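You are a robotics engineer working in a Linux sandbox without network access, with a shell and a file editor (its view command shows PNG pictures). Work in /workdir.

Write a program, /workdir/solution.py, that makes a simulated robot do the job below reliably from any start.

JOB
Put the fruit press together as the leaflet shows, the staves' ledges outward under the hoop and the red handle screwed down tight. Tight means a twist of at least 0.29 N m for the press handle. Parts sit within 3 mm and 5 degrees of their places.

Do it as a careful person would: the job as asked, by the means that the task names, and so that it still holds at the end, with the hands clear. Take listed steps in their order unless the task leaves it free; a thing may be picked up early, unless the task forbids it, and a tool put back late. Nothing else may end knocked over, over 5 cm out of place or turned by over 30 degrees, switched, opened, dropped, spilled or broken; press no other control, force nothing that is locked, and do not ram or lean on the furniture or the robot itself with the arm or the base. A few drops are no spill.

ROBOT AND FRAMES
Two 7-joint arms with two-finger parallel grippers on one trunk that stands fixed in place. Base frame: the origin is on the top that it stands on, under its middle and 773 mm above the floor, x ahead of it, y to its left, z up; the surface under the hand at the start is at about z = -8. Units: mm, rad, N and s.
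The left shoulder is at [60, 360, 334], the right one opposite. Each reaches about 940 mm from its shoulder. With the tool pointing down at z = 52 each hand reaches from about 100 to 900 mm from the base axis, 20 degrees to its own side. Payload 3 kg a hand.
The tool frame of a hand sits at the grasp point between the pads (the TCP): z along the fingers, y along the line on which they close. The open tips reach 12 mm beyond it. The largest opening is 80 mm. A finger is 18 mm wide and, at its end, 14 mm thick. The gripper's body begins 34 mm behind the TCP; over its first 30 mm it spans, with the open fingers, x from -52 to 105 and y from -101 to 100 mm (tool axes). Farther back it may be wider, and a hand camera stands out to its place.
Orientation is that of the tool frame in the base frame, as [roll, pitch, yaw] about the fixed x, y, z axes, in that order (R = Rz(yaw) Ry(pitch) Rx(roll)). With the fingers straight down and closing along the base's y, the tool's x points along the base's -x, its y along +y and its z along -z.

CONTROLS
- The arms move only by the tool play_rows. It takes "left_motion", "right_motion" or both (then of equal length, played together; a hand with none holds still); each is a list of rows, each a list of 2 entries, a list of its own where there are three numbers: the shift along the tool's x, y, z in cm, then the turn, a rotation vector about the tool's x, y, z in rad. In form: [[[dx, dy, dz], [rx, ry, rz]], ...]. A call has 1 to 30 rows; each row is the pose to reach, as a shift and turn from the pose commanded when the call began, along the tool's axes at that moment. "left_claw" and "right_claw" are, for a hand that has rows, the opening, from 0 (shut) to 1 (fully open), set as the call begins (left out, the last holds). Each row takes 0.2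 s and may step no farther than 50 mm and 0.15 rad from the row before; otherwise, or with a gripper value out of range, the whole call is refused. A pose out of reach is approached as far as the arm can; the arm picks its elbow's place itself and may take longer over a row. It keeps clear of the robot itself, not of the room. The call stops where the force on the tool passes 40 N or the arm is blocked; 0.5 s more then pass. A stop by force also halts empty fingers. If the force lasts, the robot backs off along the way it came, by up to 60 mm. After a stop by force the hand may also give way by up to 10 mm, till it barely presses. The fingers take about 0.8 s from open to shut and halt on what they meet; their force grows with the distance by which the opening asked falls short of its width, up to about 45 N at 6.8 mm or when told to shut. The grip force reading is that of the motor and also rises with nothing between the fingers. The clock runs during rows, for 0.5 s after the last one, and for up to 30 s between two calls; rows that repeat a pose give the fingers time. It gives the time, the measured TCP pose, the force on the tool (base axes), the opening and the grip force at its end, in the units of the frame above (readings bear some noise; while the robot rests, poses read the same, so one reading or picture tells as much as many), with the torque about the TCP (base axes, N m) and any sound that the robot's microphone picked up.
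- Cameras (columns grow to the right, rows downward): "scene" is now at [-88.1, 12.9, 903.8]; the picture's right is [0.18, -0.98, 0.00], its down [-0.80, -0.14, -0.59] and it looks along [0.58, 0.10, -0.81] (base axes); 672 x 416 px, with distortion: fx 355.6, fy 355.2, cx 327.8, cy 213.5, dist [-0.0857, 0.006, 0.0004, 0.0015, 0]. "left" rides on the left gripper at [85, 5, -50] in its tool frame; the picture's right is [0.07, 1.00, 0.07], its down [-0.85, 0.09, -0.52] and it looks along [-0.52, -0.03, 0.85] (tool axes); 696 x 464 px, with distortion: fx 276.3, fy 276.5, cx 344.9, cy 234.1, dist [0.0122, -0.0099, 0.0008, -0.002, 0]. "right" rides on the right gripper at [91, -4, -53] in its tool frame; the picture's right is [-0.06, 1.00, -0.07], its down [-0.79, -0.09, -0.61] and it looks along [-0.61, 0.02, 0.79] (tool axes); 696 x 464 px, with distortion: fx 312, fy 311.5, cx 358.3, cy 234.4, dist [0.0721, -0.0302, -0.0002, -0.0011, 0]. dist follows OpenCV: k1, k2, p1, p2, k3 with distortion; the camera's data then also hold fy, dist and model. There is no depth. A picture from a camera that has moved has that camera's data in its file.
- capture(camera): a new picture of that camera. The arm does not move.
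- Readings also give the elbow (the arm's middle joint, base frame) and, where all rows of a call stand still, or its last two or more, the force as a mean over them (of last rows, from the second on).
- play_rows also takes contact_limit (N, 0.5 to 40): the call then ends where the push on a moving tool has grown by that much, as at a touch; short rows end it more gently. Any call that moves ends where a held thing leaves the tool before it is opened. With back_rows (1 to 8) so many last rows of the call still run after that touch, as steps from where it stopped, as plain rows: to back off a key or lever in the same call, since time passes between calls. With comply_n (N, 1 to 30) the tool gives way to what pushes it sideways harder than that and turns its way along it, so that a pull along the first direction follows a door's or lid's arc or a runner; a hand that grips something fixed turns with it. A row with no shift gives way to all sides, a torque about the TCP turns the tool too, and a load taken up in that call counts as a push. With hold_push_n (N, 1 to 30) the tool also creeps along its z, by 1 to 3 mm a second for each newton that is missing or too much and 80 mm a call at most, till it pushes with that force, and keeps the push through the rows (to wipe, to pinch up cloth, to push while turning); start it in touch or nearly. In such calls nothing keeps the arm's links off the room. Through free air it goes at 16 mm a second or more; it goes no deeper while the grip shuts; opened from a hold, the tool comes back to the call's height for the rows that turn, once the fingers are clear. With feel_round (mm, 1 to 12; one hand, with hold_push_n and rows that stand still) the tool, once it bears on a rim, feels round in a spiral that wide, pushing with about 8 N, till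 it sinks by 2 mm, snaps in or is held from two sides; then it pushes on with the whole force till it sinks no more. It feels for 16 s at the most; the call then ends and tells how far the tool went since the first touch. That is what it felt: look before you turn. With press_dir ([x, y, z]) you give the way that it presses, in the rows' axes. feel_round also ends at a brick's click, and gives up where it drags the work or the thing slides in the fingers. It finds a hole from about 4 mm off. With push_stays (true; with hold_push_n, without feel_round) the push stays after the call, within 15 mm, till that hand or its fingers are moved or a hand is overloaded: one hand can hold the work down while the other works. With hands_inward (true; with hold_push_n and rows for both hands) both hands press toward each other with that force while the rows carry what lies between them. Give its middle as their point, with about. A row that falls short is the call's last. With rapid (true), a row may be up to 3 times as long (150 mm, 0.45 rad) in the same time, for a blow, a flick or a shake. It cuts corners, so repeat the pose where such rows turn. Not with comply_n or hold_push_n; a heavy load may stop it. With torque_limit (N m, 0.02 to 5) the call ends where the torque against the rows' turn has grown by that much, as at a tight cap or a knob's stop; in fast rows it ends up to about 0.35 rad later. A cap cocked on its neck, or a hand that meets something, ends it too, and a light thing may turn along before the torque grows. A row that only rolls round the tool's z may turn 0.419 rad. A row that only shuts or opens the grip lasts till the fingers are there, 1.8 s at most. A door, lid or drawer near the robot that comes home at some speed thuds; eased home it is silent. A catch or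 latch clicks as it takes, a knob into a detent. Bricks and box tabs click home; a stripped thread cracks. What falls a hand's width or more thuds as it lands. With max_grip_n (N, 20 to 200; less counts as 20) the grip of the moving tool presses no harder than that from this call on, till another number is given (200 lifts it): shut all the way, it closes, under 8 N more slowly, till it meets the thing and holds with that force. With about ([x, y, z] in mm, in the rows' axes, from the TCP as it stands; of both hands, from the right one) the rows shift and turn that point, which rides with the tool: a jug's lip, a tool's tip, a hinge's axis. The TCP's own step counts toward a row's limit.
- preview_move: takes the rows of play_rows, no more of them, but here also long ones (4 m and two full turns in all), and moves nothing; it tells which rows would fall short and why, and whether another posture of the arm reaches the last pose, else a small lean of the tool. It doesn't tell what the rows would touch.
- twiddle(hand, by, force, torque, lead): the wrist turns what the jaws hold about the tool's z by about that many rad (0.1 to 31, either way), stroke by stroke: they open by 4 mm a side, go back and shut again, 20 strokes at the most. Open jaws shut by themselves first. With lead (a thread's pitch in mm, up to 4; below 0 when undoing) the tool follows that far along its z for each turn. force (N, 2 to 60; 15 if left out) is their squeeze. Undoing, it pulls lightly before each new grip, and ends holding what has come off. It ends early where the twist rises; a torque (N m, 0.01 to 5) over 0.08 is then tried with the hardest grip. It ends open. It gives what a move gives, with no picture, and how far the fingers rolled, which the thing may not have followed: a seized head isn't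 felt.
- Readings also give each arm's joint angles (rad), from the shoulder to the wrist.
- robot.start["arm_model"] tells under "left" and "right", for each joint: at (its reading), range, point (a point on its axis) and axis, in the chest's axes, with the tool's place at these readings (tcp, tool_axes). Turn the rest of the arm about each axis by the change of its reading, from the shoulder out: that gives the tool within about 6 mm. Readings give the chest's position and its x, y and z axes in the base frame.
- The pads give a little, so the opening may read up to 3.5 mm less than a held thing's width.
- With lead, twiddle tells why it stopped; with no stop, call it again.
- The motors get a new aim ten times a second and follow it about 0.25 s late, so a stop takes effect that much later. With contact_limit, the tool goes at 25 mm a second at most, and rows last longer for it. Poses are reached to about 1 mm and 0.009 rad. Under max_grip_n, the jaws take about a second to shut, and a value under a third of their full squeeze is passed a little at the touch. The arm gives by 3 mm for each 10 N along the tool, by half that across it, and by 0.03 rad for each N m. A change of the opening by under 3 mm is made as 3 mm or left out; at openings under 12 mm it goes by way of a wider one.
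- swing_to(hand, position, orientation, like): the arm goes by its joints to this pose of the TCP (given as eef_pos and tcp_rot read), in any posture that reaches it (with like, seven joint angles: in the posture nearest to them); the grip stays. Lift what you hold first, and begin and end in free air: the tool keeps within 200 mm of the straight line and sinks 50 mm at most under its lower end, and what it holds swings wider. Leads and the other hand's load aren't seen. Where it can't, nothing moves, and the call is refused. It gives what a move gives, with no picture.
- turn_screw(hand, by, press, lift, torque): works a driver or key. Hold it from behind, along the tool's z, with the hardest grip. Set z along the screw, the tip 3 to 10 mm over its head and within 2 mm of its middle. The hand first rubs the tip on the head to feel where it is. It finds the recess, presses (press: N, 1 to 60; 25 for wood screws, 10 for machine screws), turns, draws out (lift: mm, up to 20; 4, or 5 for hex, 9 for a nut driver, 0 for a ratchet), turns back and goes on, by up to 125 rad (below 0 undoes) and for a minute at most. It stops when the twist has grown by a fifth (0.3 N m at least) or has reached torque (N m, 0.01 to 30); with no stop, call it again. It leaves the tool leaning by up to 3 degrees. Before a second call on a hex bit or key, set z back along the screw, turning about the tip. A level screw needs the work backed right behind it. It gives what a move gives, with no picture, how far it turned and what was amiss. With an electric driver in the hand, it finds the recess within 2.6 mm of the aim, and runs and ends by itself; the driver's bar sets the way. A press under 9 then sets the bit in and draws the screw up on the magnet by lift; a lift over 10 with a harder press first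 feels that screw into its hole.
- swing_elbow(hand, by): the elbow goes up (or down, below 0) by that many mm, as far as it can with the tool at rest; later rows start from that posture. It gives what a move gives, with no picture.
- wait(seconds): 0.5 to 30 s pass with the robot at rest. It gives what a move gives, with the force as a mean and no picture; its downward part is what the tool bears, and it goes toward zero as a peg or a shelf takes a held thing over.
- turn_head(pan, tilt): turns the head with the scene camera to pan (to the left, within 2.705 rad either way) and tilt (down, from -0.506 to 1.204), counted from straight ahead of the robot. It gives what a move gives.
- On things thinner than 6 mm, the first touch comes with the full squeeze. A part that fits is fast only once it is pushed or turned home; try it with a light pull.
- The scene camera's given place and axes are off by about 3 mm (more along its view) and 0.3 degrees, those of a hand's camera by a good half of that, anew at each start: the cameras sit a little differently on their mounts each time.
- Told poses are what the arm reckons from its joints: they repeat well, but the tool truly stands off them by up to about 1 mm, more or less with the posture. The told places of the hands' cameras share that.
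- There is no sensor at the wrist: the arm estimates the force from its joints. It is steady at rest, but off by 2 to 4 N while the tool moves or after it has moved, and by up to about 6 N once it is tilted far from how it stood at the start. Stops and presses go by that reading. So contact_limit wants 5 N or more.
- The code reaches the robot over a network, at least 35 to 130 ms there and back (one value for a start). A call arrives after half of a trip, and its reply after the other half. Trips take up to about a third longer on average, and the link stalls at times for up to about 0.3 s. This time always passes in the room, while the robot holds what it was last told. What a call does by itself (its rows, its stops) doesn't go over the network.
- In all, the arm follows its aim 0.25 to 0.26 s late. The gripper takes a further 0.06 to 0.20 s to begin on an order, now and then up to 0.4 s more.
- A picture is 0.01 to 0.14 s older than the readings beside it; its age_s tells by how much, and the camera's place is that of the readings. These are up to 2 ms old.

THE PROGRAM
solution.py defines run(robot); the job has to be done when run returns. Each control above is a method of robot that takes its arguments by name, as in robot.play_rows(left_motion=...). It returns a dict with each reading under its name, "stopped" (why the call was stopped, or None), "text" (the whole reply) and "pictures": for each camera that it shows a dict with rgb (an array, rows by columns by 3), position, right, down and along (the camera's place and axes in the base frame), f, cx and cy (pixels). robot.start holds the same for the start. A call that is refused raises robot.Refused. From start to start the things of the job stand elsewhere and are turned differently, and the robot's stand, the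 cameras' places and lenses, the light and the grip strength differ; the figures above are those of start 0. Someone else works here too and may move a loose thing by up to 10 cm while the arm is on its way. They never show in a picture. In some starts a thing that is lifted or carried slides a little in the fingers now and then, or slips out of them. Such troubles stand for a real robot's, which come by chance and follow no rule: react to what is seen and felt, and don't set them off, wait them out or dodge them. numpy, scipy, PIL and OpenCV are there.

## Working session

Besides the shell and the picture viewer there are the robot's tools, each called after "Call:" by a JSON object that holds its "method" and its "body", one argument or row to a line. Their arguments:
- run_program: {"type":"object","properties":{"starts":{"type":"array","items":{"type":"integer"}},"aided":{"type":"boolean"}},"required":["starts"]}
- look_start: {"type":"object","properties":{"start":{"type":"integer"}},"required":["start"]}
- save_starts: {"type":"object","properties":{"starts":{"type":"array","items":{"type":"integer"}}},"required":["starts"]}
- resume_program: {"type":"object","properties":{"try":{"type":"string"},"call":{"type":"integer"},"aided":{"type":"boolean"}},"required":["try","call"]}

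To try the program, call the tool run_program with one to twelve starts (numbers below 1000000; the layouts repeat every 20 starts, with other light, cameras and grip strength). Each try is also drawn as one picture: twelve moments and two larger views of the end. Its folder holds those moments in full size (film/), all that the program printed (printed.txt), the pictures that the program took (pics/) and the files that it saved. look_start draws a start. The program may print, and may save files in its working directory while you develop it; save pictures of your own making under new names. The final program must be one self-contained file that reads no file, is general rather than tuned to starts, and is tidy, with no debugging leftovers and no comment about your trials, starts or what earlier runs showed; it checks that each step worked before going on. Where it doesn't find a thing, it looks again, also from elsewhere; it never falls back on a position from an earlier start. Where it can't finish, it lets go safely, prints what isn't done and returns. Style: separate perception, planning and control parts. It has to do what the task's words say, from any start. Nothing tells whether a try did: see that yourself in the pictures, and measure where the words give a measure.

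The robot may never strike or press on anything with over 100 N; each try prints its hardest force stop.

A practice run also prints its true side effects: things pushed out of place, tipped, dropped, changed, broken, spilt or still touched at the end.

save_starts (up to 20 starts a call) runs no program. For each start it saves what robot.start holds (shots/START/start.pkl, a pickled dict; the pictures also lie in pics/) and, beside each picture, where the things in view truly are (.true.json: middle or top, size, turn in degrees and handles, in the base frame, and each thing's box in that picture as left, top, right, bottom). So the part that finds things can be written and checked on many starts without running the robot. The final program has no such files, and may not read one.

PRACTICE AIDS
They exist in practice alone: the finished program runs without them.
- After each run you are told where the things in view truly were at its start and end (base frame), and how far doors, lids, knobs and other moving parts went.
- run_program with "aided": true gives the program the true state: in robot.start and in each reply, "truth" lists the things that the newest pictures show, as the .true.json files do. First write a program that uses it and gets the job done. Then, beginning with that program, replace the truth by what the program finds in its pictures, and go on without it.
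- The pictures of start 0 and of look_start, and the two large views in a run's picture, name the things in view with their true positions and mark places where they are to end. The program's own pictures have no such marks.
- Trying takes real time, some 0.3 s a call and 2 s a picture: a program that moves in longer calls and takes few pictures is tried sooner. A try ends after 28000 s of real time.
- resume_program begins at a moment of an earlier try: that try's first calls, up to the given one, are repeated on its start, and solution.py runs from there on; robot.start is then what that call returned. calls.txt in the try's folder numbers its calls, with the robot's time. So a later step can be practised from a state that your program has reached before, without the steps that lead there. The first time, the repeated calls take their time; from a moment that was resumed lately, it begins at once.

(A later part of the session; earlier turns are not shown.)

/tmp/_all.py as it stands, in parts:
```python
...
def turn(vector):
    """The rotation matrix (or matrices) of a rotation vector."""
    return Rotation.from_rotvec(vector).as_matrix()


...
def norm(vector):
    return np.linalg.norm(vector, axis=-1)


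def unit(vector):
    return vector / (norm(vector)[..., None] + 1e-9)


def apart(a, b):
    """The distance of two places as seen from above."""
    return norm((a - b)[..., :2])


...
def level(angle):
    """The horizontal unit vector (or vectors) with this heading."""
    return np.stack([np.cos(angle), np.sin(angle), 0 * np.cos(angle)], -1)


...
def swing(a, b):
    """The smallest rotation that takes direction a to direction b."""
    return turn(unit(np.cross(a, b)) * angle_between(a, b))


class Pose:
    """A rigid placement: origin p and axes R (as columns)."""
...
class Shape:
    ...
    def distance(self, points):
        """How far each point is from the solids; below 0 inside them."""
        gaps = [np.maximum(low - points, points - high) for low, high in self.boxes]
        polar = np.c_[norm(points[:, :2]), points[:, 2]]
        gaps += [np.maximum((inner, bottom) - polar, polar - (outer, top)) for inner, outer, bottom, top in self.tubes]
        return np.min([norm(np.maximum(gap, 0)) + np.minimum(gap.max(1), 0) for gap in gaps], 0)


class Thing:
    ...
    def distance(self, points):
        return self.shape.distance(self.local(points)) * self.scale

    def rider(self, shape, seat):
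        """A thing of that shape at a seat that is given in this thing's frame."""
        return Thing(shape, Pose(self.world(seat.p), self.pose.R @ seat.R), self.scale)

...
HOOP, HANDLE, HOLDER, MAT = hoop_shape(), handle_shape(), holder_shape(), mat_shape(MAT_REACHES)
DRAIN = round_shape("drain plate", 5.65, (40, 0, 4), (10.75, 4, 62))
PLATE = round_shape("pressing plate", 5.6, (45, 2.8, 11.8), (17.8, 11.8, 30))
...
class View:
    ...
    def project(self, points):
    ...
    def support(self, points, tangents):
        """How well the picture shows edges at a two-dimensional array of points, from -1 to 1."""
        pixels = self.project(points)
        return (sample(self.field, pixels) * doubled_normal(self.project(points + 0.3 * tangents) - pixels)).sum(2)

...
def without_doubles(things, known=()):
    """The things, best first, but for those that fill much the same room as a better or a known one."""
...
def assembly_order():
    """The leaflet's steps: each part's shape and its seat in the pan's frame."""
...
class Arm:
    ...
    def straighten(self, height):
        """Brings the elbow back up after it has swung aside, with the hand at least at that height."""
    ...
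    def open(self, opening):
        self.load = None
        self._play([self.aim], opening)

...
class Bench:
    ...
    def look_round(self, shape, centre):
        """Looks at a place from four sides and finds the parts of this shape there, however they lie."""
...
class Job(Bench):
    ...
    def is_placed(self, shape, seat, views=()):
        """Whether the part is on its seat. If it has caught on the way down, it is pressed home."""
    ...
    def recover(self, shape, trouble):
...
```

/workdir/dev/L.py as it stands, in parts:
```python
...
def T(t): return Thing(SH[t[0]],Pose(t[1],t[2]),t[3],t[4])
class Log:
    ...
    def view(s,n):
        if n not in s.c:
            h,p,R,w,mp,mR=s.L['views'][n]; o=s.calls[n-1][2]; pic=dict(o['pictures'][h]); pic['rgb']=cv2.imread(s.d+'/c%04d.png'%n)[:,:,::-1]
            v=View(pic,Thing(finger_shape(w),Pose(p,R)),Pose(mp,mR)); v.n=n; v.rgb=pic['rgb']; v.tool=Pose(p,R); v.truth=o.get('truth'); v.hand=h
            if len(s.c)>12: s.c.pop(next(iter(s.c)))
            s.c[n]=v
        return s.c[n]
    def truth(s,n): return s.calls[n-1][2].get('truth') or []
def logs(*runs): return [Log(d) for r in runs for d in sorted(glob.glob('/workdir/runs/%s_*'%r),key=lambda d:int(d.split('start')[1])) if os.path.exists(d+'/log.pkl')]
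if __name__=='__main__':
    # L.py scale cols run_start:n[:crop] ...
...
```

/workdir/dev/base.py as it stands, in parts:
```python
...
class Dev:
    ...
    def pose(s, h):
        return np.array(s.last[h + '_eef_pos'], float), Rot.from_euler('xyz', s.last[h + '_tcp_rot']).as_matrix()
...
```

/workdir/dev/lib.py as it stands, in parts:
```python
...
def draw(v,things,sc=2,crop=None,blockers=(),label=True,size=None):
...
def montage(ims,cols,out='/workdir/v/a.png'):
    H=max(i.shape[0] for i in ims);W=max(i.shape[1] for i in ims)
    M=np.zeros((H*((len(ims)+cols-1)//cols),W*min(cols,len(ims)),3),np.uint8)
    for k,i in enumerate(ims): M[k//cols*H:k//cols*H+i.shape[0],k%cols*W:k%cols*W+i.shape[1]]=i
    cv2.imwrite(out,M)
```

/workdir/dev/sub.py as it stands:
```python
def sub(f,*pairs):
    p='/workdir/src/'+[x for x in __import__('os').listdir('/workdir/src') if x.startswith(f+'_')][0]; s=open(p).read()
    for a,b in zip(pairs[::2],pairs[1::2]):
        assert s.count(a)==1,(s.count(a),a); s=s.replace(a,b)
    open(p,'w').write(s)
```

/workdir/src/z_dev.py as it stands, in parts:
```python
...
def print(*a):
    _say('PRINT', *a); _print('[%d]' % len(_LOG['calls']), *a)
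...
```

```bash
cd /workdir/dev; cp -r ../src ../src_v036; cat sub.py; python3 - <<'E'
from sub import sub
sub('g','''        elif isinstance(trouble, Slip):
            self.look_round(shape, self.mishaps[-1])
''','''        elif isinstance(trouble, Slip):
            self.brought = apart(self.mishaps[-1], self.pan.pose.p) < 100 and self.is_placed(shape, seat)
            if not self.brought:
                self.look_round(shape, self.mishaps[-1])
''','def recover(self, shape, trouble):','def recover(self, shape, seat, trouble):',
'self.recover(shape, trouble)','self.recover(shape, seat, trouble)',
'''        del self.failed_grasps[planned], self.loose[thing]
''','''        del self.failed_grasps[planned], self.loose[thing]
        arm.straighten(self.safe_height + 110)
''')
E
grep -n "straighten" ../src/*.py; python3 L.py 1 2 036_101:40,41,42,43::raw
```

```text
def sub(f,*pairs):
    p='/workdir/src/'+[x for x in __import__('os').listdir('/workdir/src') if x.startswith(f+'_')][0]; s=open(p).read()
    for a,b in zip(pairs[::2],pairs[1::2]):
        assert s.count(a)==1,(s.count(a),a); s=s.replace(a,b)
    open(p,'w').write(s)
../src/f_control.py:136:            self.straighten(290)
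../src/f_control.py:138:    def straighten(self, height):
../src/g_job.py:158:        self.arm.straighten(self.safe_height + 60)
../src/g_job.py:248:        arm.straighten(self.safe_height + 60)
../src/g_job.py:262:        arm.straighten(self.safe_height + 110)
../src/g_job.py:455:        arm.straighten(self.safe_height + 60)
```

```bash
cd /workdir/dev; grep -n "capture\|PRINT\|INJECT\|GRIP\|fit " ../runs/036_start101/log.txt | sed -n 20,90p | cut -c1-170
```

```text
38:[23] fit fit_lying washer 0.63 [322.11 279.38  -7.33] moved [2.09 0.28 1.99] tilt 0.0 yaw 0.0
39:[23] fit fit_lying washer 0.63 [322.03 279.63  -7.33] moved [2.55 0.13 1.97] tilt 1.9 yaw 0.1
40:[23] fit fit_lying washer 0.45 [778.75 339.15  -4.69] moved [ 0.34 -1.15 -3.17] tilt 0.0 yaw 0.0
41:[23] fit fit_lying washer 0.45 [778.74 339.41  -4.25] moved [ 0.34 -0.55 -1.84] tilt 2.4 yaw -0.0
42:[23] fit fit_lying handle 0.66 [777.2  341.47   1.19] moved [-0.23 -0.19 -0.76] tilt 0.0 yaw 16.1
43:[23] fit fit_lying handle 0.64 [778.51 340.01   1.68] moved [ 0.88 -1.01 -1.29] tilt 6.9 yaw 15.0
44:[23] fit find_parts handle 0.66 [777.2  341.49   1.27] moved [-0.01  0.01  0.08] tilt 0.0 yaw 16.1
45:[23] fit fit_lying handle 0.45 [319.69 277.51 -15.28] moved [-4.14 -0.77 -6.4 ] tilt 12.7 yaw 58.1
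46:[23] fit find_parts handle 0.44 [323.94 279.57 -15.45] moved [-0.2  -0.09 -0.36] tilt 0.0 yaw 91.0
47:[23] fit find_mat mat 0.59 [609.19 298.05  -6.32] moved [-2.56 -1.19  0.  ] tilt 0.0 yaw -13.0
50:[26] capture left
51:[26] fit fit_lying drain plate 0.82 [672.09 334.8    0.91] moved [ 0.05 -0.03 -0.21] tilt 0.0 yaw 0.0
52:[26] fit fit_lying drain plate 0.82 [672.1  334.82   0.86] moved [ 0.02  0.08 -0.05] tilt 0.1 yaw -0.0
53:[26] fit look_closely drain plate 0.78 [671.97 334.83   0.8 ] moved [-0.11  0.03 -0.1 ] tilt 0.0 yaw 0.0
54:[26] GRIP left drain plate purpose 0 cost -1.5 w 20.4 open 36.4 depth 17.0 at [ 0.    0.   56.73] lean 0.00
59:[30] INJECT drain plate [599.6  70.8 220.4]
62:[32] PRINT drain plate: it slipped out of the fingers
67:[37] capture left
70:[40] capture left
73:[43] capture left
76:[46] capture left
77:[46] fit look_round pressing plate 0.71 [580.68 222.66   0.74] moved [ 0.33 -0.03 -0.14] tilt 0.1 yaw 0.0
80:[49] capture left
83:[52] capture left
84:[52] fit fit_lying hoop 0.66 [521.37 347.15   2.06] moved [0.13 0.38 0.6 ] tilt 0.0 yaw 111.4
85:[52] fit fit_lying hoop 0.66 [520.33 346.99   0.53] moved [0.27 1.01 2.47] tilt 0.6 yaw 111.4
86:[52] fit find_parts hoop 0.66 [520.45 346.99   0.71] moved [0.12 0.   0.18] tilt 0.6 yaw 111.4
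87:[52] fit fit_lying hoop 0.58 [358.32  -5.03   6.88] moved [-0.34 -0.48  1.04] tilt 21.3 yaw 59.7
88:[52] fit find_parts hoop 0.43 [366.22   7.14  -0.03] moved [-0.04 -0.02  0.08] tilt 0.0 yaw 82.7
89:[52] fit fit_lying pressing plate 0.78 [580.35 222.56   0.3 ] moved [-0.08 -0.07 -0.11] tilt 0.0 yaw 0.0
90:[52] fit fit_lying pressing plate 0.78 [580.29 222.53   0.3 ] moved [-0.21 -0.28 -0.5 ] tilt 0.2 yaw -0.0
91:[52] fit fit_lying block 0.71 [740.29 241.62   0.74] moved [ 0.66 -0.03 -0.53] tilt 0.0 yaw 0.0
92:[52] fit fit_lying block 0.71 [740.32 241.61   0.69] moved [-0.39  0.56  0.39] tilt 0.0 yaw -0.0
93:[52] fit fit_lying block 0.65 [768.98 460.05  -0.35] moved [-0.63 -1.02  5.44] tilt 0.0 yaw 0.0
94:[52] fit fit_lying block 0.71 [769.8  462.51   0.2 ] moved [0.6  0.08 1.03] tilt 14.9 yaw -0.2
95:[52] fit fit_lying washer 0.63 [321.14 278.9   -8.93] moved [ 0.24 -0.25  0.39] tilt 0.0 yaw 0.0
96:[52] fit fit_lying washer 0.64 [320.97 279.29  -9.  ] moved [3.19 0.11 0.15] tilt 3.1 yaw 0.4
97:[52] fit fit_lying washer 0.45 [778.97 339.32  -5.61] moved [ 0.59 -0.53 -2.61] tilt 0.0 yaw 0.0
98:[52] fit fit_lying washer 0.45 [778.95 339.77  -3.46] moved [ 0.47 -0.04 -0.55] tilt 5.0 yaw -0.1
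99:[52] fit fit_lying handle 0.64 [777.54 341.3    0.14] moved [ 0.3  -0.46 -0.56] tilt 0.0 yaw 15.9
100:[52] fit fit_lying handle 0.65 [778.72 340.48   0.83] moved [ 0.55 -0.07 -0.16] tilt 5.7 yaw 15.6
101:[52] fit find_parts handle 0.64 [777.54 341.29   0.09] moved [-0.   -0.01 -0.05] tilt 0.0 yaw 15.9
102:[52] fit fit_lying handle 0.44 [318.04 278.1  -13.9 ] moved [-5.26  0.21 -5.11] tilt 19.3 yaw 98.9
106:[56] capture left
109:[59] capture left
112:[62] capture left
115:[65] capture left
116:[65] fit look_round pressing plate 0.71 [580.73 222.55   1.  ] moved [ 0.38 -0.13  0.12] tilt 0.1 yaw 0.0
119:[68] capture left
122:[71] capture left
123:[71] fit fit_lying hoop 0.72 [521.3  346.82   1.74] moved [-1.41 -0.31 -1.08] tilt 0.0 yaw 111.5
124:[71] fit fit_lying hoop 0.72 [521.28 346.82   1.72] moved [-0.96  0.36  0.95] tilt 0.0 yaw 111.5
125:[71] fit find_parts hoop 0.72 [521.28 346.82   1.73] moved [0.01 0.   0.01] tilt 0.0 yaw 111.5
126:[71] fit fit_lying pressing plate 0.71 [580.91 222.86   1.3 ] moved [-0.31 -0.49 -0.4 ] tilt 0.0 yaw 0.0
127:[71] fit fit_lying pressing plate 0.71 [580.87 222.85   1.26] moved [ 0.73 -0.3   0.81] tilt 0.1 yaw -0.0
128:[71] fit fit_lying block 0.69 [769.58 461.18  -5.71] moved [ 0.11 -0.01  0.92] tilt 0.0 yaw 0.0
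129:[71] fit fit_lying block 0.69 [769.23 461.26  -5.74] moved [0.17 0.16 1.44] tilt 2.2 yaw 0.1
130:[71] fit fit_lying block 0.65 [740.62 241.54   0.95] moved [0.2  0.38 0.53] tilt 0.0 yaw 0.0
131:[71] fit fit_lying block 0.66 [740.55 241.68   1.  ] moved [-0.15  1.37 -1.47] tilt 0.8 yaw 0.0
132:[71] fit fit_lying washer 0.42 [777.83 341.21   7.65] moved [ 0.88 -0.02 -1.03] tilt 0.0 yaw 0.0
133:[71] fit fit_lying washer 0.44 [776.6  340.46   7.55] moved [ 0.46 -0.61 -1.11] tilt 13.9 yaw -1.0
134:[71] fit fit_lying washer 0.58 [324.33 279.63  -5.67] moved [-11.42  -2.53  -6.63] tilt 0.0 yaw 0.0
135:[71] fit fit_lying washer 0.49 [339.6  283.86   7.16] moved [4.36 1.19 5.61] tilt 14.8 yaw 0.2
136:[71] fit fit_lying handle 0.60 [777.48 341.17   1.57] moved [ 0.42 -0.34 -0.18] tilt 0.0 yaw 15.6
137:[71] fit fit_lying handle 0.58 [777.48 340.56   1.52] moved [ 0.85 -0.8  -0.3 ] tilt 2.5 yaw 15.6
138:[71] fit find_parts handle 0.60 [777.48 341.17   1.55] moved [-0.    0.   -0.02] tilt 0.0 yaw 15.6
141:[74] capture left
144:[77] capture left
145:[77] fit fit_lying hoop 0.64 [520.5  346.73   1.59] moved [0.02 0.47 1.35] tilt 0.0 yaw 111.5
146:[77] fit fit_lying hoop 0.64 [520.47 346.85   1.7 ] moved [-0.15 -0.16  1.11] tilt 0.3 yaw 111.5
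147:[77] fit find_parts hoop 0.64 [520.5  346.75   1.61] moved [0.   0.01 0.02] tilt 0.0 yaw 111.5
```

View /workdir/v/a.png

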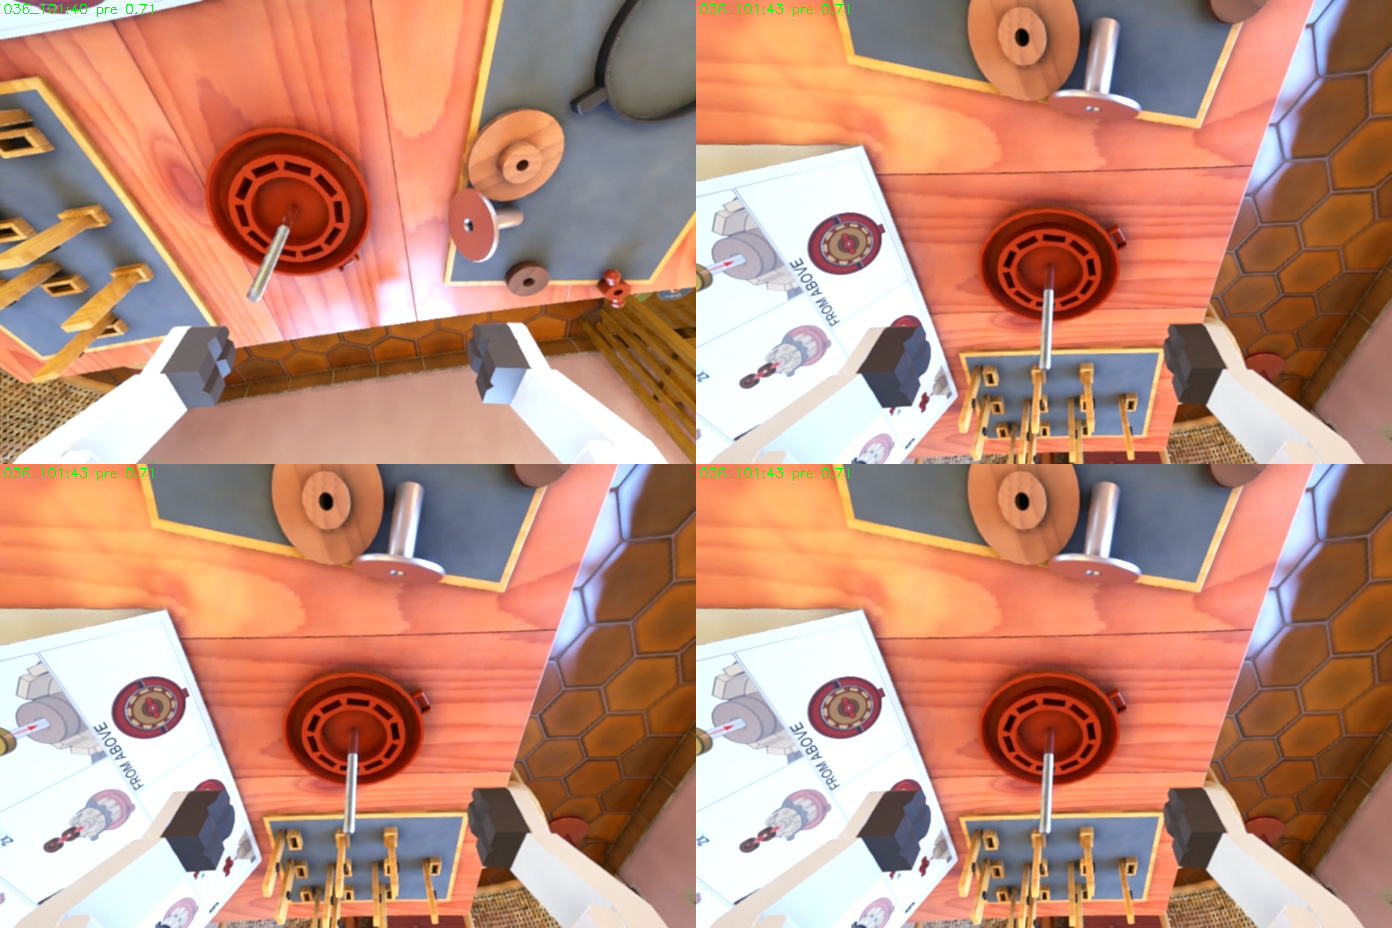

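```bash
cd /workdir/dev; cat lib.py | head -40; cat > t43.py <<'E'
from L import *
def cases(runs):
    for l in logs(*runs):
        try: L=open(l.d+'/log.txt').read().split('\n')
        except: continue
        step=None
        for x in L:
            if ' STEP ' in x: step=int(x.split()[2])
            if 'PRINT' in x and 'slipped out' in x and 'stave:' not in x and step is not None:
                n=int(x[1:x.index(']')]); k=x.split('PRINT ')[1].split(':')[0]
                ns=[m for m in sorted(l.L['views']) if m>n][:4]
                pans=[f for f in l.fits if f[0]<=n and f[4][0]=='pan']
                pans=[f[4] for f in pans] or [b for f in l.fits if f[0]<=n for b in f[5] if b[0]=='pan']
                if len(ns)==4 and pans and ns[-1]-n<24: yield l,n,k,ns,T(pans[-1]),step
def truth_of(l,ns,k):
    out={}
    for m in ns:
        for t in l.truth(m):
            if k.split()[0] in t['name']: out[t['name']]=(t['centre'],t['tilt'])
    return out
if __name__=='__main__':
    for l,n,k,ns,pan,step in cases(['%03d'%i for i in range(24,37)]):
        print(l.name,n,k,ns,step,list(truth_of(l,ns,k).values()))
E
python3 t43.py
```

```text
import glob,os,pickle,sys,time
_src=''.join(open(f).read() for f in sorted(glob.glob('/workdir/src/[a-y]_*.py')))
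open('/tmp/_all.py','w').write(_src)
exec(compile(_src,'/tmp/_all.py','exec'))
np.set_printoptions(precision=2,suppress=True,linewidth=170)
STARTS=[1,2,3,4,5,6,7,8,9,20]
def load(f,me=Pose()):
    pic=pickle.load(open(f,'rb')); v=View(pic,Thing(finger_shape(pic['width']),Pose(*pic['tool'])),me); v.truth=pic.get('truth'); v.rgb=pic['rgb']; v.tool=Pose(*pic['tool']); return v
def ds(s,n,me=Pose()): return load(f'/workdir/runs/012_start{s}/{n}.pkl',me)
COLS=[(0,255,0),(255,255,0),(255,0,255),(0,255,255),(255,128,0),(255,255,255)]
def draw(v,things,sc=2,crop=None,blockers=(),label=True,size=None):
    rgb=getattr(v,'rgb',None); rgb=v.image.astype(np.uint8) if rgb is None else rgb
    if isinstance(crop,(int,float)):
        c=v.project(things[0].middle); crop=(c[0]-crop,c[1]-crop,c[0]+crop,c[1]+crop)
    if crop is None: crop=(0,0,rgb.shape[1],rgb.shape[0])
    if size: sc=size/(crop[2]-crop[0])
    M=np.array([[sc,0,-crop[0]*sc],[0,sc,-crop[1]*sc]],float)
    im=cv2.warpAffine(np.ascontiguousarray(rgb[:,:,::-1]),M,(int(round((crop[2]-crop[0])*sc)),int(round((crop[3]-crop[1])*sc))),flags=cv2.INTER_CUBIC)
    for t,c in zip(things,COLS*50):
        P=t if isinstance(t,np.ndarray) else t.world(v.visible_edges(t,[b for b in blockers if b is not t])[:,0])
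        for p in (v.project(P)-crop[:2])*sc:
            if np.abs(p).max()<9000: cv2.circle(im,tuple(np.round(p*16).astype(int).tolist()),12,c,-1,cv2.LINE_AA,4)
        if label and not isinstance(t,np.ndarray):
            p=(v.project(t.middle)-crop[:2])*sc
            if np.abs(p).max()<9000: cv2.putText(im,'%s %.2f'%(t.shape.name[:5],t.score),(int(p[0])+12,int(p[1])) if label is True else (2,12),0,.4,c,1)
    return im
def montage(ims,cols,out='/workdir/v/a.png'):
    H=max(i.shape[0] for i in ims);W=max(i.shape[1] for i in ims)
    M=np.zeros((H*((len(ims)+cols-1)//cols),W*min(cols,len(ims)),3),np.uint8)
    for k,i in enumerate(ims): M[k//cols*H:k//cols*H+i.shape[0],k%cols*W:k%cols*W+i.shape[1]]=i
    cv2.imwrite(out,M)
026_21 308 pressing plate [314, 317, 320, 323] 12 [([581.0, 223.0, 15.0], 0)]
026_27 597 washer [605, 608, 611, 614] 15 []
027_47 518 handle [526, 529, 532, 535] 16 []
027_48 421 handle [427, 430, 433, 436] 16 []
027_48 444 handle [450, 453, 456, 459] 16 []
032_68 45 drain plate [51, 54, 57, 60] 0 [([578.0, 368.0, 33.0], 0)]
033_85 245 hoop [251, 254, 257, 260] 11 [([383.0, 386.0, 5.0], 0)]
033_86 301 pressing plate [307, 310, 313, 316] 12 [([488.0, 233.0, 21.0], 0)]
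033_88 377 hoop [383, 386, 389, 392] 11 [([429.0, 320.0, 10.0], 0)]
033_88 485 block [491, 494, 497, 500] 13 [([686.0, 245.0, 10.0], 0)]
033_89 476 block [482, 485, 488, 491] 13 [([653.0, 435.0, 5.0], 0)]
036_81 388 washer [393, 396, 399, 402] 15 []
036_100 258 hoop [263, 266, 269, 272] 11 [([405.0, 349.0, 9.0], 4)]
036_100 283 hoop [288, 291, 294, 297] 11 [([421.0, 315.0, 6.0], 0)]
036_100 395 block [401, 404, 407, 410] 13 [([537.0, 525.0, 3.0], 12)]
036_101 32 drain plate [37, 40, 43, 46] 0 [([638.0, 199.0, 21.0], 110)]
036_101 277 drain plate [284, 287, 290, 293] 0 [([673.0, 261.0, 23.0], 117)]
036_101 362 drain plate [367, 370, 373, 376] 0 [([658.0, 255.0, 36.0], 9)]
036_102 32 drain plate [37, 40, 43, 46] 0 [([522.0, 170.0, 32.0], 98)]
036_103 32 drain plate [38, 41, 44, 47] 0 [([579.0, 394.0, 29.0], 0)]
036_103 57 drain plate [63, 66, 69, 72] 0 [([578.0, 395.0, 29.0], 0)]
036_103 303 hoop [308, 311, 314, 317] 11 [([489.0, 86.0, 71.0], 47)]
036_104 493 block [500, 503, 506, 509] 13 [([580.0, -58.0, 100.0], 0)]
036_104 519 block [525, 528, 531, 534] 13 [([580.0, -58.0, 100.0], 0)]
036_105 47 drain plate [53, 56, 59, 62] 0 [([495.0, 453.0, 29.0], 0)]
036_105 408 block [414, 417, 420, 423] 14 [([437.0, 112.0, 115.0], 0)]
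036_105 448 washer [454, 457, 460, 463] 15 []
036_106 411 handle [417, 420, 423, 426] 16 []
036_107 32 drain plate [37, 40, 43, 46] 0 [([668.0, 424.0, 28.0], 0)]
036_107 516 hoop [521, 524, 527, 530] 11 [([467.0, 118.0, 43.0], 55)]
036_108 243 hoop [248, 251, 254, 257] 11 [([429.0, 148.0, 9.0], 5)]
036_108 342 block [348, 351, 354, 357] 13 [([686.0, 245.0, 10.0], 0)]
036_109 32 drain plate [38, 41, 44, 47] 0 [([537.0, 477.0, 29.0], 0)]
036_109 389 pressing plate [395, 398, 401, 404] 12 [([558.0, 351.0, 13.0], 0)]
036_109 459 washer [465, 468, 471, 474] 15 []
036_126 269 hoop [274, 277, 280, 283] 11 [([414.0, 354.0, 13.0], 0)]
036_126 294 hoop [300, 303, 306, 309] 11 [([412.0, 354.0, 13.0], 0)]
```

```bash
cd /workdir/dev; cat > t44.py <<'E'
from t43 import *
def circles(self, radius):
    edges = cv2.Canny((self.toned - 369).astype(np.uint8), 20, 50)
    cones = []
    for outline in cv2.findContours(edges, cv2.RETR_LIST, cv2.CHAIN_APPROX_NONE)[0]:
        if len(outline)<45: continue
        flat = cv2.undistortPoints((outline[:,0] - self.centre) / self.focal, np.eye(3), np.array(self.dist))[:,0]
        flat = np.float32(300*flat)
        for length in (45, 70, 110, 170, 260):
            for start in range(0, len(flat) - length + 1, length // 4):
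                middle, size, angle = cv2.fitEllipse(flat[start:start + length])
                to_unit = (turn(-np.radians(angle) * Z) @ Pose(np.r_[middle,0]).R)[:2,:2] * (600 / (np.array(size)[:, None]+1e-3))
                A = np.c_[to_unit, -to_unit @ middle / 300]
                cones.append(A.T @ A - np.outer(Z, Z))
    values, vectors = np.linalg.eigh(np.nan_to_num(cones))
    low, mid, high = values.T[..., None]
    out=[]
    for side in (-1,1):
        across, along = side*vectors[..., 2] * np.sqrt((high - mid) / (high - low)), vectors[..., 0] * np.sqrt((mid - low) / (high - low))
        centre = radius * (low * across + high * along) / np.sqrt(np.abs(low * high) + 1e-9)
        out.append((self.pose(centre * np.sign(centre[:, 2:])), (across + along) @ self.pose.R.T))
    return [np.concatenate(a) for a in zip(*out)]
def rims(views,radius,centre,reach):
    C,N=(np.concatenate(a) for a in zip(*[circles(v,radius) for v in views]))
    ok=(apart(C,centre)<reach)&(abs(C[:,2]-centre[2]-60)<75); C,N=C[ok],N[ok]
    u=unit(np.cross(N,(0.6,0.8,0.01))); w=np.cross(N,u); c,s,_=level(np.arange(32)*np.pi/16).T[...,None]
    out=u[:,None]*c+w[:,None]*s
    S=np.array([v.support(C[:,None]+radius*out,np.cross(N[:,None],out)).mean(1) for v in views])
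    return C,N,S,len(ok)
if __name__=='__main__':
  for l,n,k,ns,pan,step in cases(['033','036']):
    shape=SH[k]
    if shape not in (DRAIN,HOOP,PLATE): continue
    tr=list(truth_of(l,ns,k).values())[0]
    views=[l.view(m) for m in ns]; o=l.calls[n-1][2]; centre=np.r_[o[views[0].hand+'_eef_pos'][:2],pan.pose.p[2]]
    t0=time.time(); C,N,S,tot=rims(views,shape.tubes[0][1]*pan.scale,centre,240); dt=time.time()-t0
    sc=S.max(0)+S.mean(0); kept=[]
    for i in np.argsort(-sc):
        if len(kept)<12 and all(norm(C[i]-C[j])>15 or abs(N[i]@N[j])<.96 for j in kept): kept.append(i)
    tilt=np.degrees(np.arccos(abs(N[:,2]))); tt=min(tr[1],180-tr[1])
    good=[(r,i) for r,i in enumerate(kept) if norm(C[i]-tr[0])<40 and abs(tilt[i]-tt)<15]
    print(l.name,n,k,tr,tot,len(C),'%.1fs'%dt,[(r,C[i].round(),round(tilt[i]),S[:,i]) for r,i in good[:1]])
E
python3 t44.py
```

```text
033_85 245 hoop ([383.0, 386.0, 5.0], 0) 42796 1864 1.2s [(0, array([387., 388.,  -1.]), 4, array([0.81, 0.53, 0.6 , 0.62]))]
033_86 301 pressing plate ([488.0, 233.0, 21.0], 0) 39410 3776 1.2s [(0, array([488., 231.,  18.]), 1, array([0.95, 0.96, 0.92, 0.87]))]
033_88 377 hoop ([429.0, 320.0, 10.0], 0) 37220 2094 1.1s [(0, array([429., 323.,  14.]), 5, array([0.82, 0.76, 0.73, 0.65]))]
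036_100 258 hoop ([405.0, 349.0, 9.0], 4) 38568 1793 1.1s [(0, array([408., 350.,   7.]), 7, array([0.42, 0.81, 0.62, 0.4 ]))]
036_100 283 hoop ([421.0, 315.0, 6.0], 0) 37540 1910 1.1s [(0, array([421., 315.,   9.]), 4, array([0.45, 0.82, 0.77, 0.66]))]
036_101 32 drain plate ([638.0, 199.0, 21.0], 110) 39632 5945 1.2s []
036_101 277 drain plate ([673.0, 261.0, 23.0], 117) 38788 5218 1.2s [(0, array([688., 279.,  35.]), 60, array([0.47, 0.62, 0.83, 0.51]))]
036_101 362 drain plate ([658.0, 255.0, 36.0], 9) 40722 5359 1.3s [(0, array([654., 253.,  11.]), 8, array([0.89, 0.88, 0.88, 0.95]))]
036_102 32 drain plate ([522.0, 170.0, 32.0], 98) 42706 5249 1.3s []
036_103 32 drain plate ([579.0, 394.0, 29.0], 0) 44950 5230 1.3s [(0, array([580., 395.,   0.]), 2, array([0.78, 0.89, 0.79, 0.73]))]
036_103 57 drain plate ([578.0, 395.0, 29.0], 0) 45616 5249 1.4s [(0, array([577., 396.,   1.]), 8, array([0.59, 0.66, 0.78, 0.88]))]
036_103 303 hoop ([489.0, 86.0, 71.0], 47) 45126 2612 1.3s []
036_105 47 drain plate ([495.0, 453.0, 29.0], 0) 41372 4714 1.2s [(0, array([494., 452.,   5.]), 1, array([0.81, 0.81, 0.67, 0.63]))]
036_107 32 drain plate ([668.0, 424.0, 28.0], 0) 47980 5255 1.4s [(0, array([668., 425.,   4.]), 1, array([0.84, 0.91, 0.82, 0.84]))]
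036_107 516 hoop ([467.0, 118.0, 43.0], 55) 40664 2262 1.1s [(7, array([464., 121.,  50.]), 55, array([0.61, 0.71, 0.51, 0.51]))]
036_108 243 hoop ([429.0, 148.0, 9.0], 5) 45382 2675 1.3s [(0, array([429., 147.,  14.]), 8, array([0.63, 0.75, 0.75, 0.8 ]))]
036_109 32 drain plate ([537.0, 477.0, 29.0], 0) 43134 5036 1.3s [(0, array([536., 477.,   1.]), 4, array([0.77, 0.77, 0.8 , 0.82]))]
036_109 389 pressing plate ([558.0, 351.0, 13.0], 0) 40112 3737 1.1s [(0, array([558., 351.,   8.]), 2, array([0.94, 0.82, 0.78, 0.84]))]
036_126 269 hoop ([414.0, 354.0, 13.0], 0) 43616 2715 1.2s [(0, array([411., 355.,  17.]), 3, array([0.63, 0.7 , 0.71, 0.81]))]
036_126 294 hoop ([412.0, 354.0, 13.0], 0) 44286 2814 1.2s [(0, array([412., 357.,  14.]), 4, array([0.84, 0.72, 0.61, 0.63]))]
```

```bash
cd /workdir/dev; cat > t45.py <<'E'
from t44 import *
ims=[]
for name,ns,c in (('036_101',[37,40,43,46],(638,199,21)),('036_102',[37,40,43,46],(522,170,32)),('036_103',[308,311,314,317],(489,86,71))):
    l=Log(name)
    for m in ns:
        v=l.view(m); p=v.project(np.array(c,float)); h=80 if '103' not in name else 100; crop=(p[0]-h,p[1]-h,p[0]+h,p[1]+h)
        e=cv2.Canny((v.toned - 369).astype(np.uint8), 20, 50); v.rgb=v.rgb.copy(); v.rgb[e>0]=v.rgb[e>0]*.5+np.array([0,127,0])
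        ims.append(draw(v,[],1,crop,size=330))
montage(ims,4)
E
python3 t45.py
```

```text
(no output)
```

View /workdir/v/a.png

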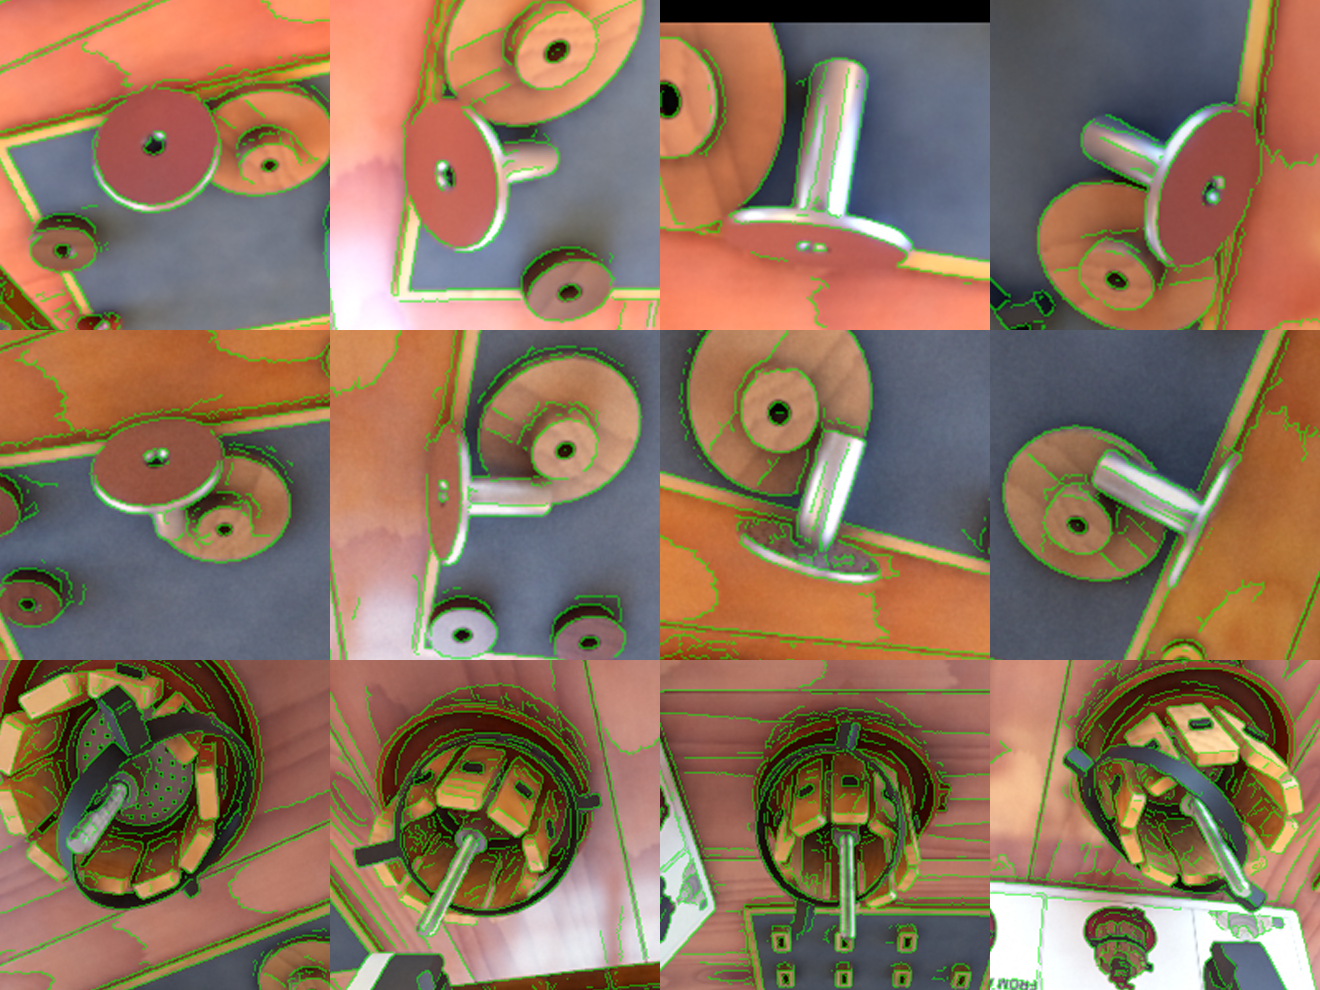

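```bash
cd /workdir/dev; cat > t45.py <<'E'
from t44 import *
def known(l,n,pan,step,k):
    press=[pan]+[pan.rider(*s) for s in assembly_order()[:step]]
    want={s.name for s,_ in assembly_order()[step:]}-{k}
    loose=without_doubles([T(f[4]) for f in l.fits if f[0]<=n and f[4][0] in want and f[4][4]>.6 and f[1].startswith(('fit_ly','find'))])
    return press,loose
if __name__=='__main__':
  for l,n,k,ns,pan,step in cases(['036']):
    shape=SH[k]
    if shape not in (DRAIN,HOOP,PLATE): continue
    tr=list(truth_of(l,ns,k).values())[0]
    if tr[1]<30: continue
    views=[l.view(m) for m in ns]; o=l.calls[n-1][2]; centre=np.r_[o[views[0].hand+'_eef_pos'][:2],pan.pose.p[2]]
    R=shape.tubes[0][1]*pan.scale
    C,N,S,tot=rims(views,R,centre,240); press,loose=known(l,n,pan,step,k)
    for nm,sc in (('max',S.max(0)),('both',S.max(0)+S.mean(0)),('mean',S.mean(0))):
        kept=[]
        for i in np.argsort(-sc)[:1500]:
            if len(kept)<60 and all(norm(C[i]-C[j])>15 or abs(N[i]@N[j])<.96 for j in kept):
                P=C[i]+R*level(np.arange(16)*np.pi/8)@swing(Z,N[i]).T
                if (np.min([t.distance(P) for t in press+loose],0)<5).mean()<.6 and P[:,2].min()>centre[2]-15 and abs(N[i,2])<.95: kept.append(i)
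        tilt=np.degrees(np.arccos(abs(N[:,2]))); tt=min(tr[1],180-tr[1])
        good=[(r,i) for r,i in enumerate(kept) if norm(C[i]-tr[0])<40 and abs(tilt[i]-tt)<15]
        print(l.name,n,k,tr,nm,[(r,C[i].round(),round(tilt[i]),S[:,i]) for r,i in good[:2]])
E
python3 t45.py
```

```text
036_101 32 drain plate ([638.0, 199.0, 21.0], 110) max []
036_101 32 drain plate ([638.0, 199.0, 21.0], 110) both []
036_101 32 drain plate ([638.0, 199.0, 21.0], 110) mean [(6, array([633., 173.,  31.]), 68, array([0.68, 0.65, 0.28, 0.49]))]
036_101 277 drain plate ([673.0, 261.0, 23.0], 117) max []
036_101 277 drain plate ([673.0, 261.0, 23.0], 117) both [(0, array([688., 279.,  35.]), 60, array([0.47, 0.62, 0.83, 0.51]))]
036_101 277 drain plate ([673.0, 261.0, 23.0], 117) mean [(0, array([688., 279.,  35.]), 60, array([0.47, 0.62, 0.83, 0.51]))]
036_102 32 drain plate ([522.0, 170.0, 32.0], 98) max []
036_102 32 drain plate ([522.0, 170.0, 32.0], 98) both []
036_102 32 drain plate ([522.0, 170.0, 32.0], 98) mean [(2, array([516., 140.,  32.]), 83, array([0.36, 0.42, 0.49, 0.66]))]
036_103 303 hoop ([489.0, 86.0, 71.0], 47) max []
036_103 303 hoop ([489.0, 86.0, 71.0], 47) both [(44, array([484.,  90.,  79.]), 47, array([0.74, 0.57, 0.37, 0.25]))]
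036_103 303 hoop ([489.0, 86.0, 71.0], 47) mean [(2, array([484.,  90.,  79.]), 47, array([0.74, 0.57, 0.37, 0.25])), (20, array([498.,  96.,  70.]), 44, array([0.25, 0.5 , 0.52, 0.2 ]))]
036_107 516 hoop ([467.0, 118.0, 43.0], 55) max [(57, array([464., 121.,  50.]), 55, array([0.61, 0.71, 0.51, 0.51]))]
036_107 516 hoop ([467.0, 118.0, 43.0], 55) both [(7, array([464., 121.,  50.]), 55, array([0.61, 0.71, 0.51, 0.51])), (43, array([468., 120.,  35.]), 56, array([0.36, 0.63, 0.41, 0.33]))]
036_107 516 hoop ([467.0, 118.0, 43.0], 55) mean [(0, array([464., 121.,  50.]), 55, array([0.61, 0.71, 0.51, 0.51])), (1, array([468., 120.,  35.]), 56, array([0.36, 0.63, 0.41, 0.33]))]
```

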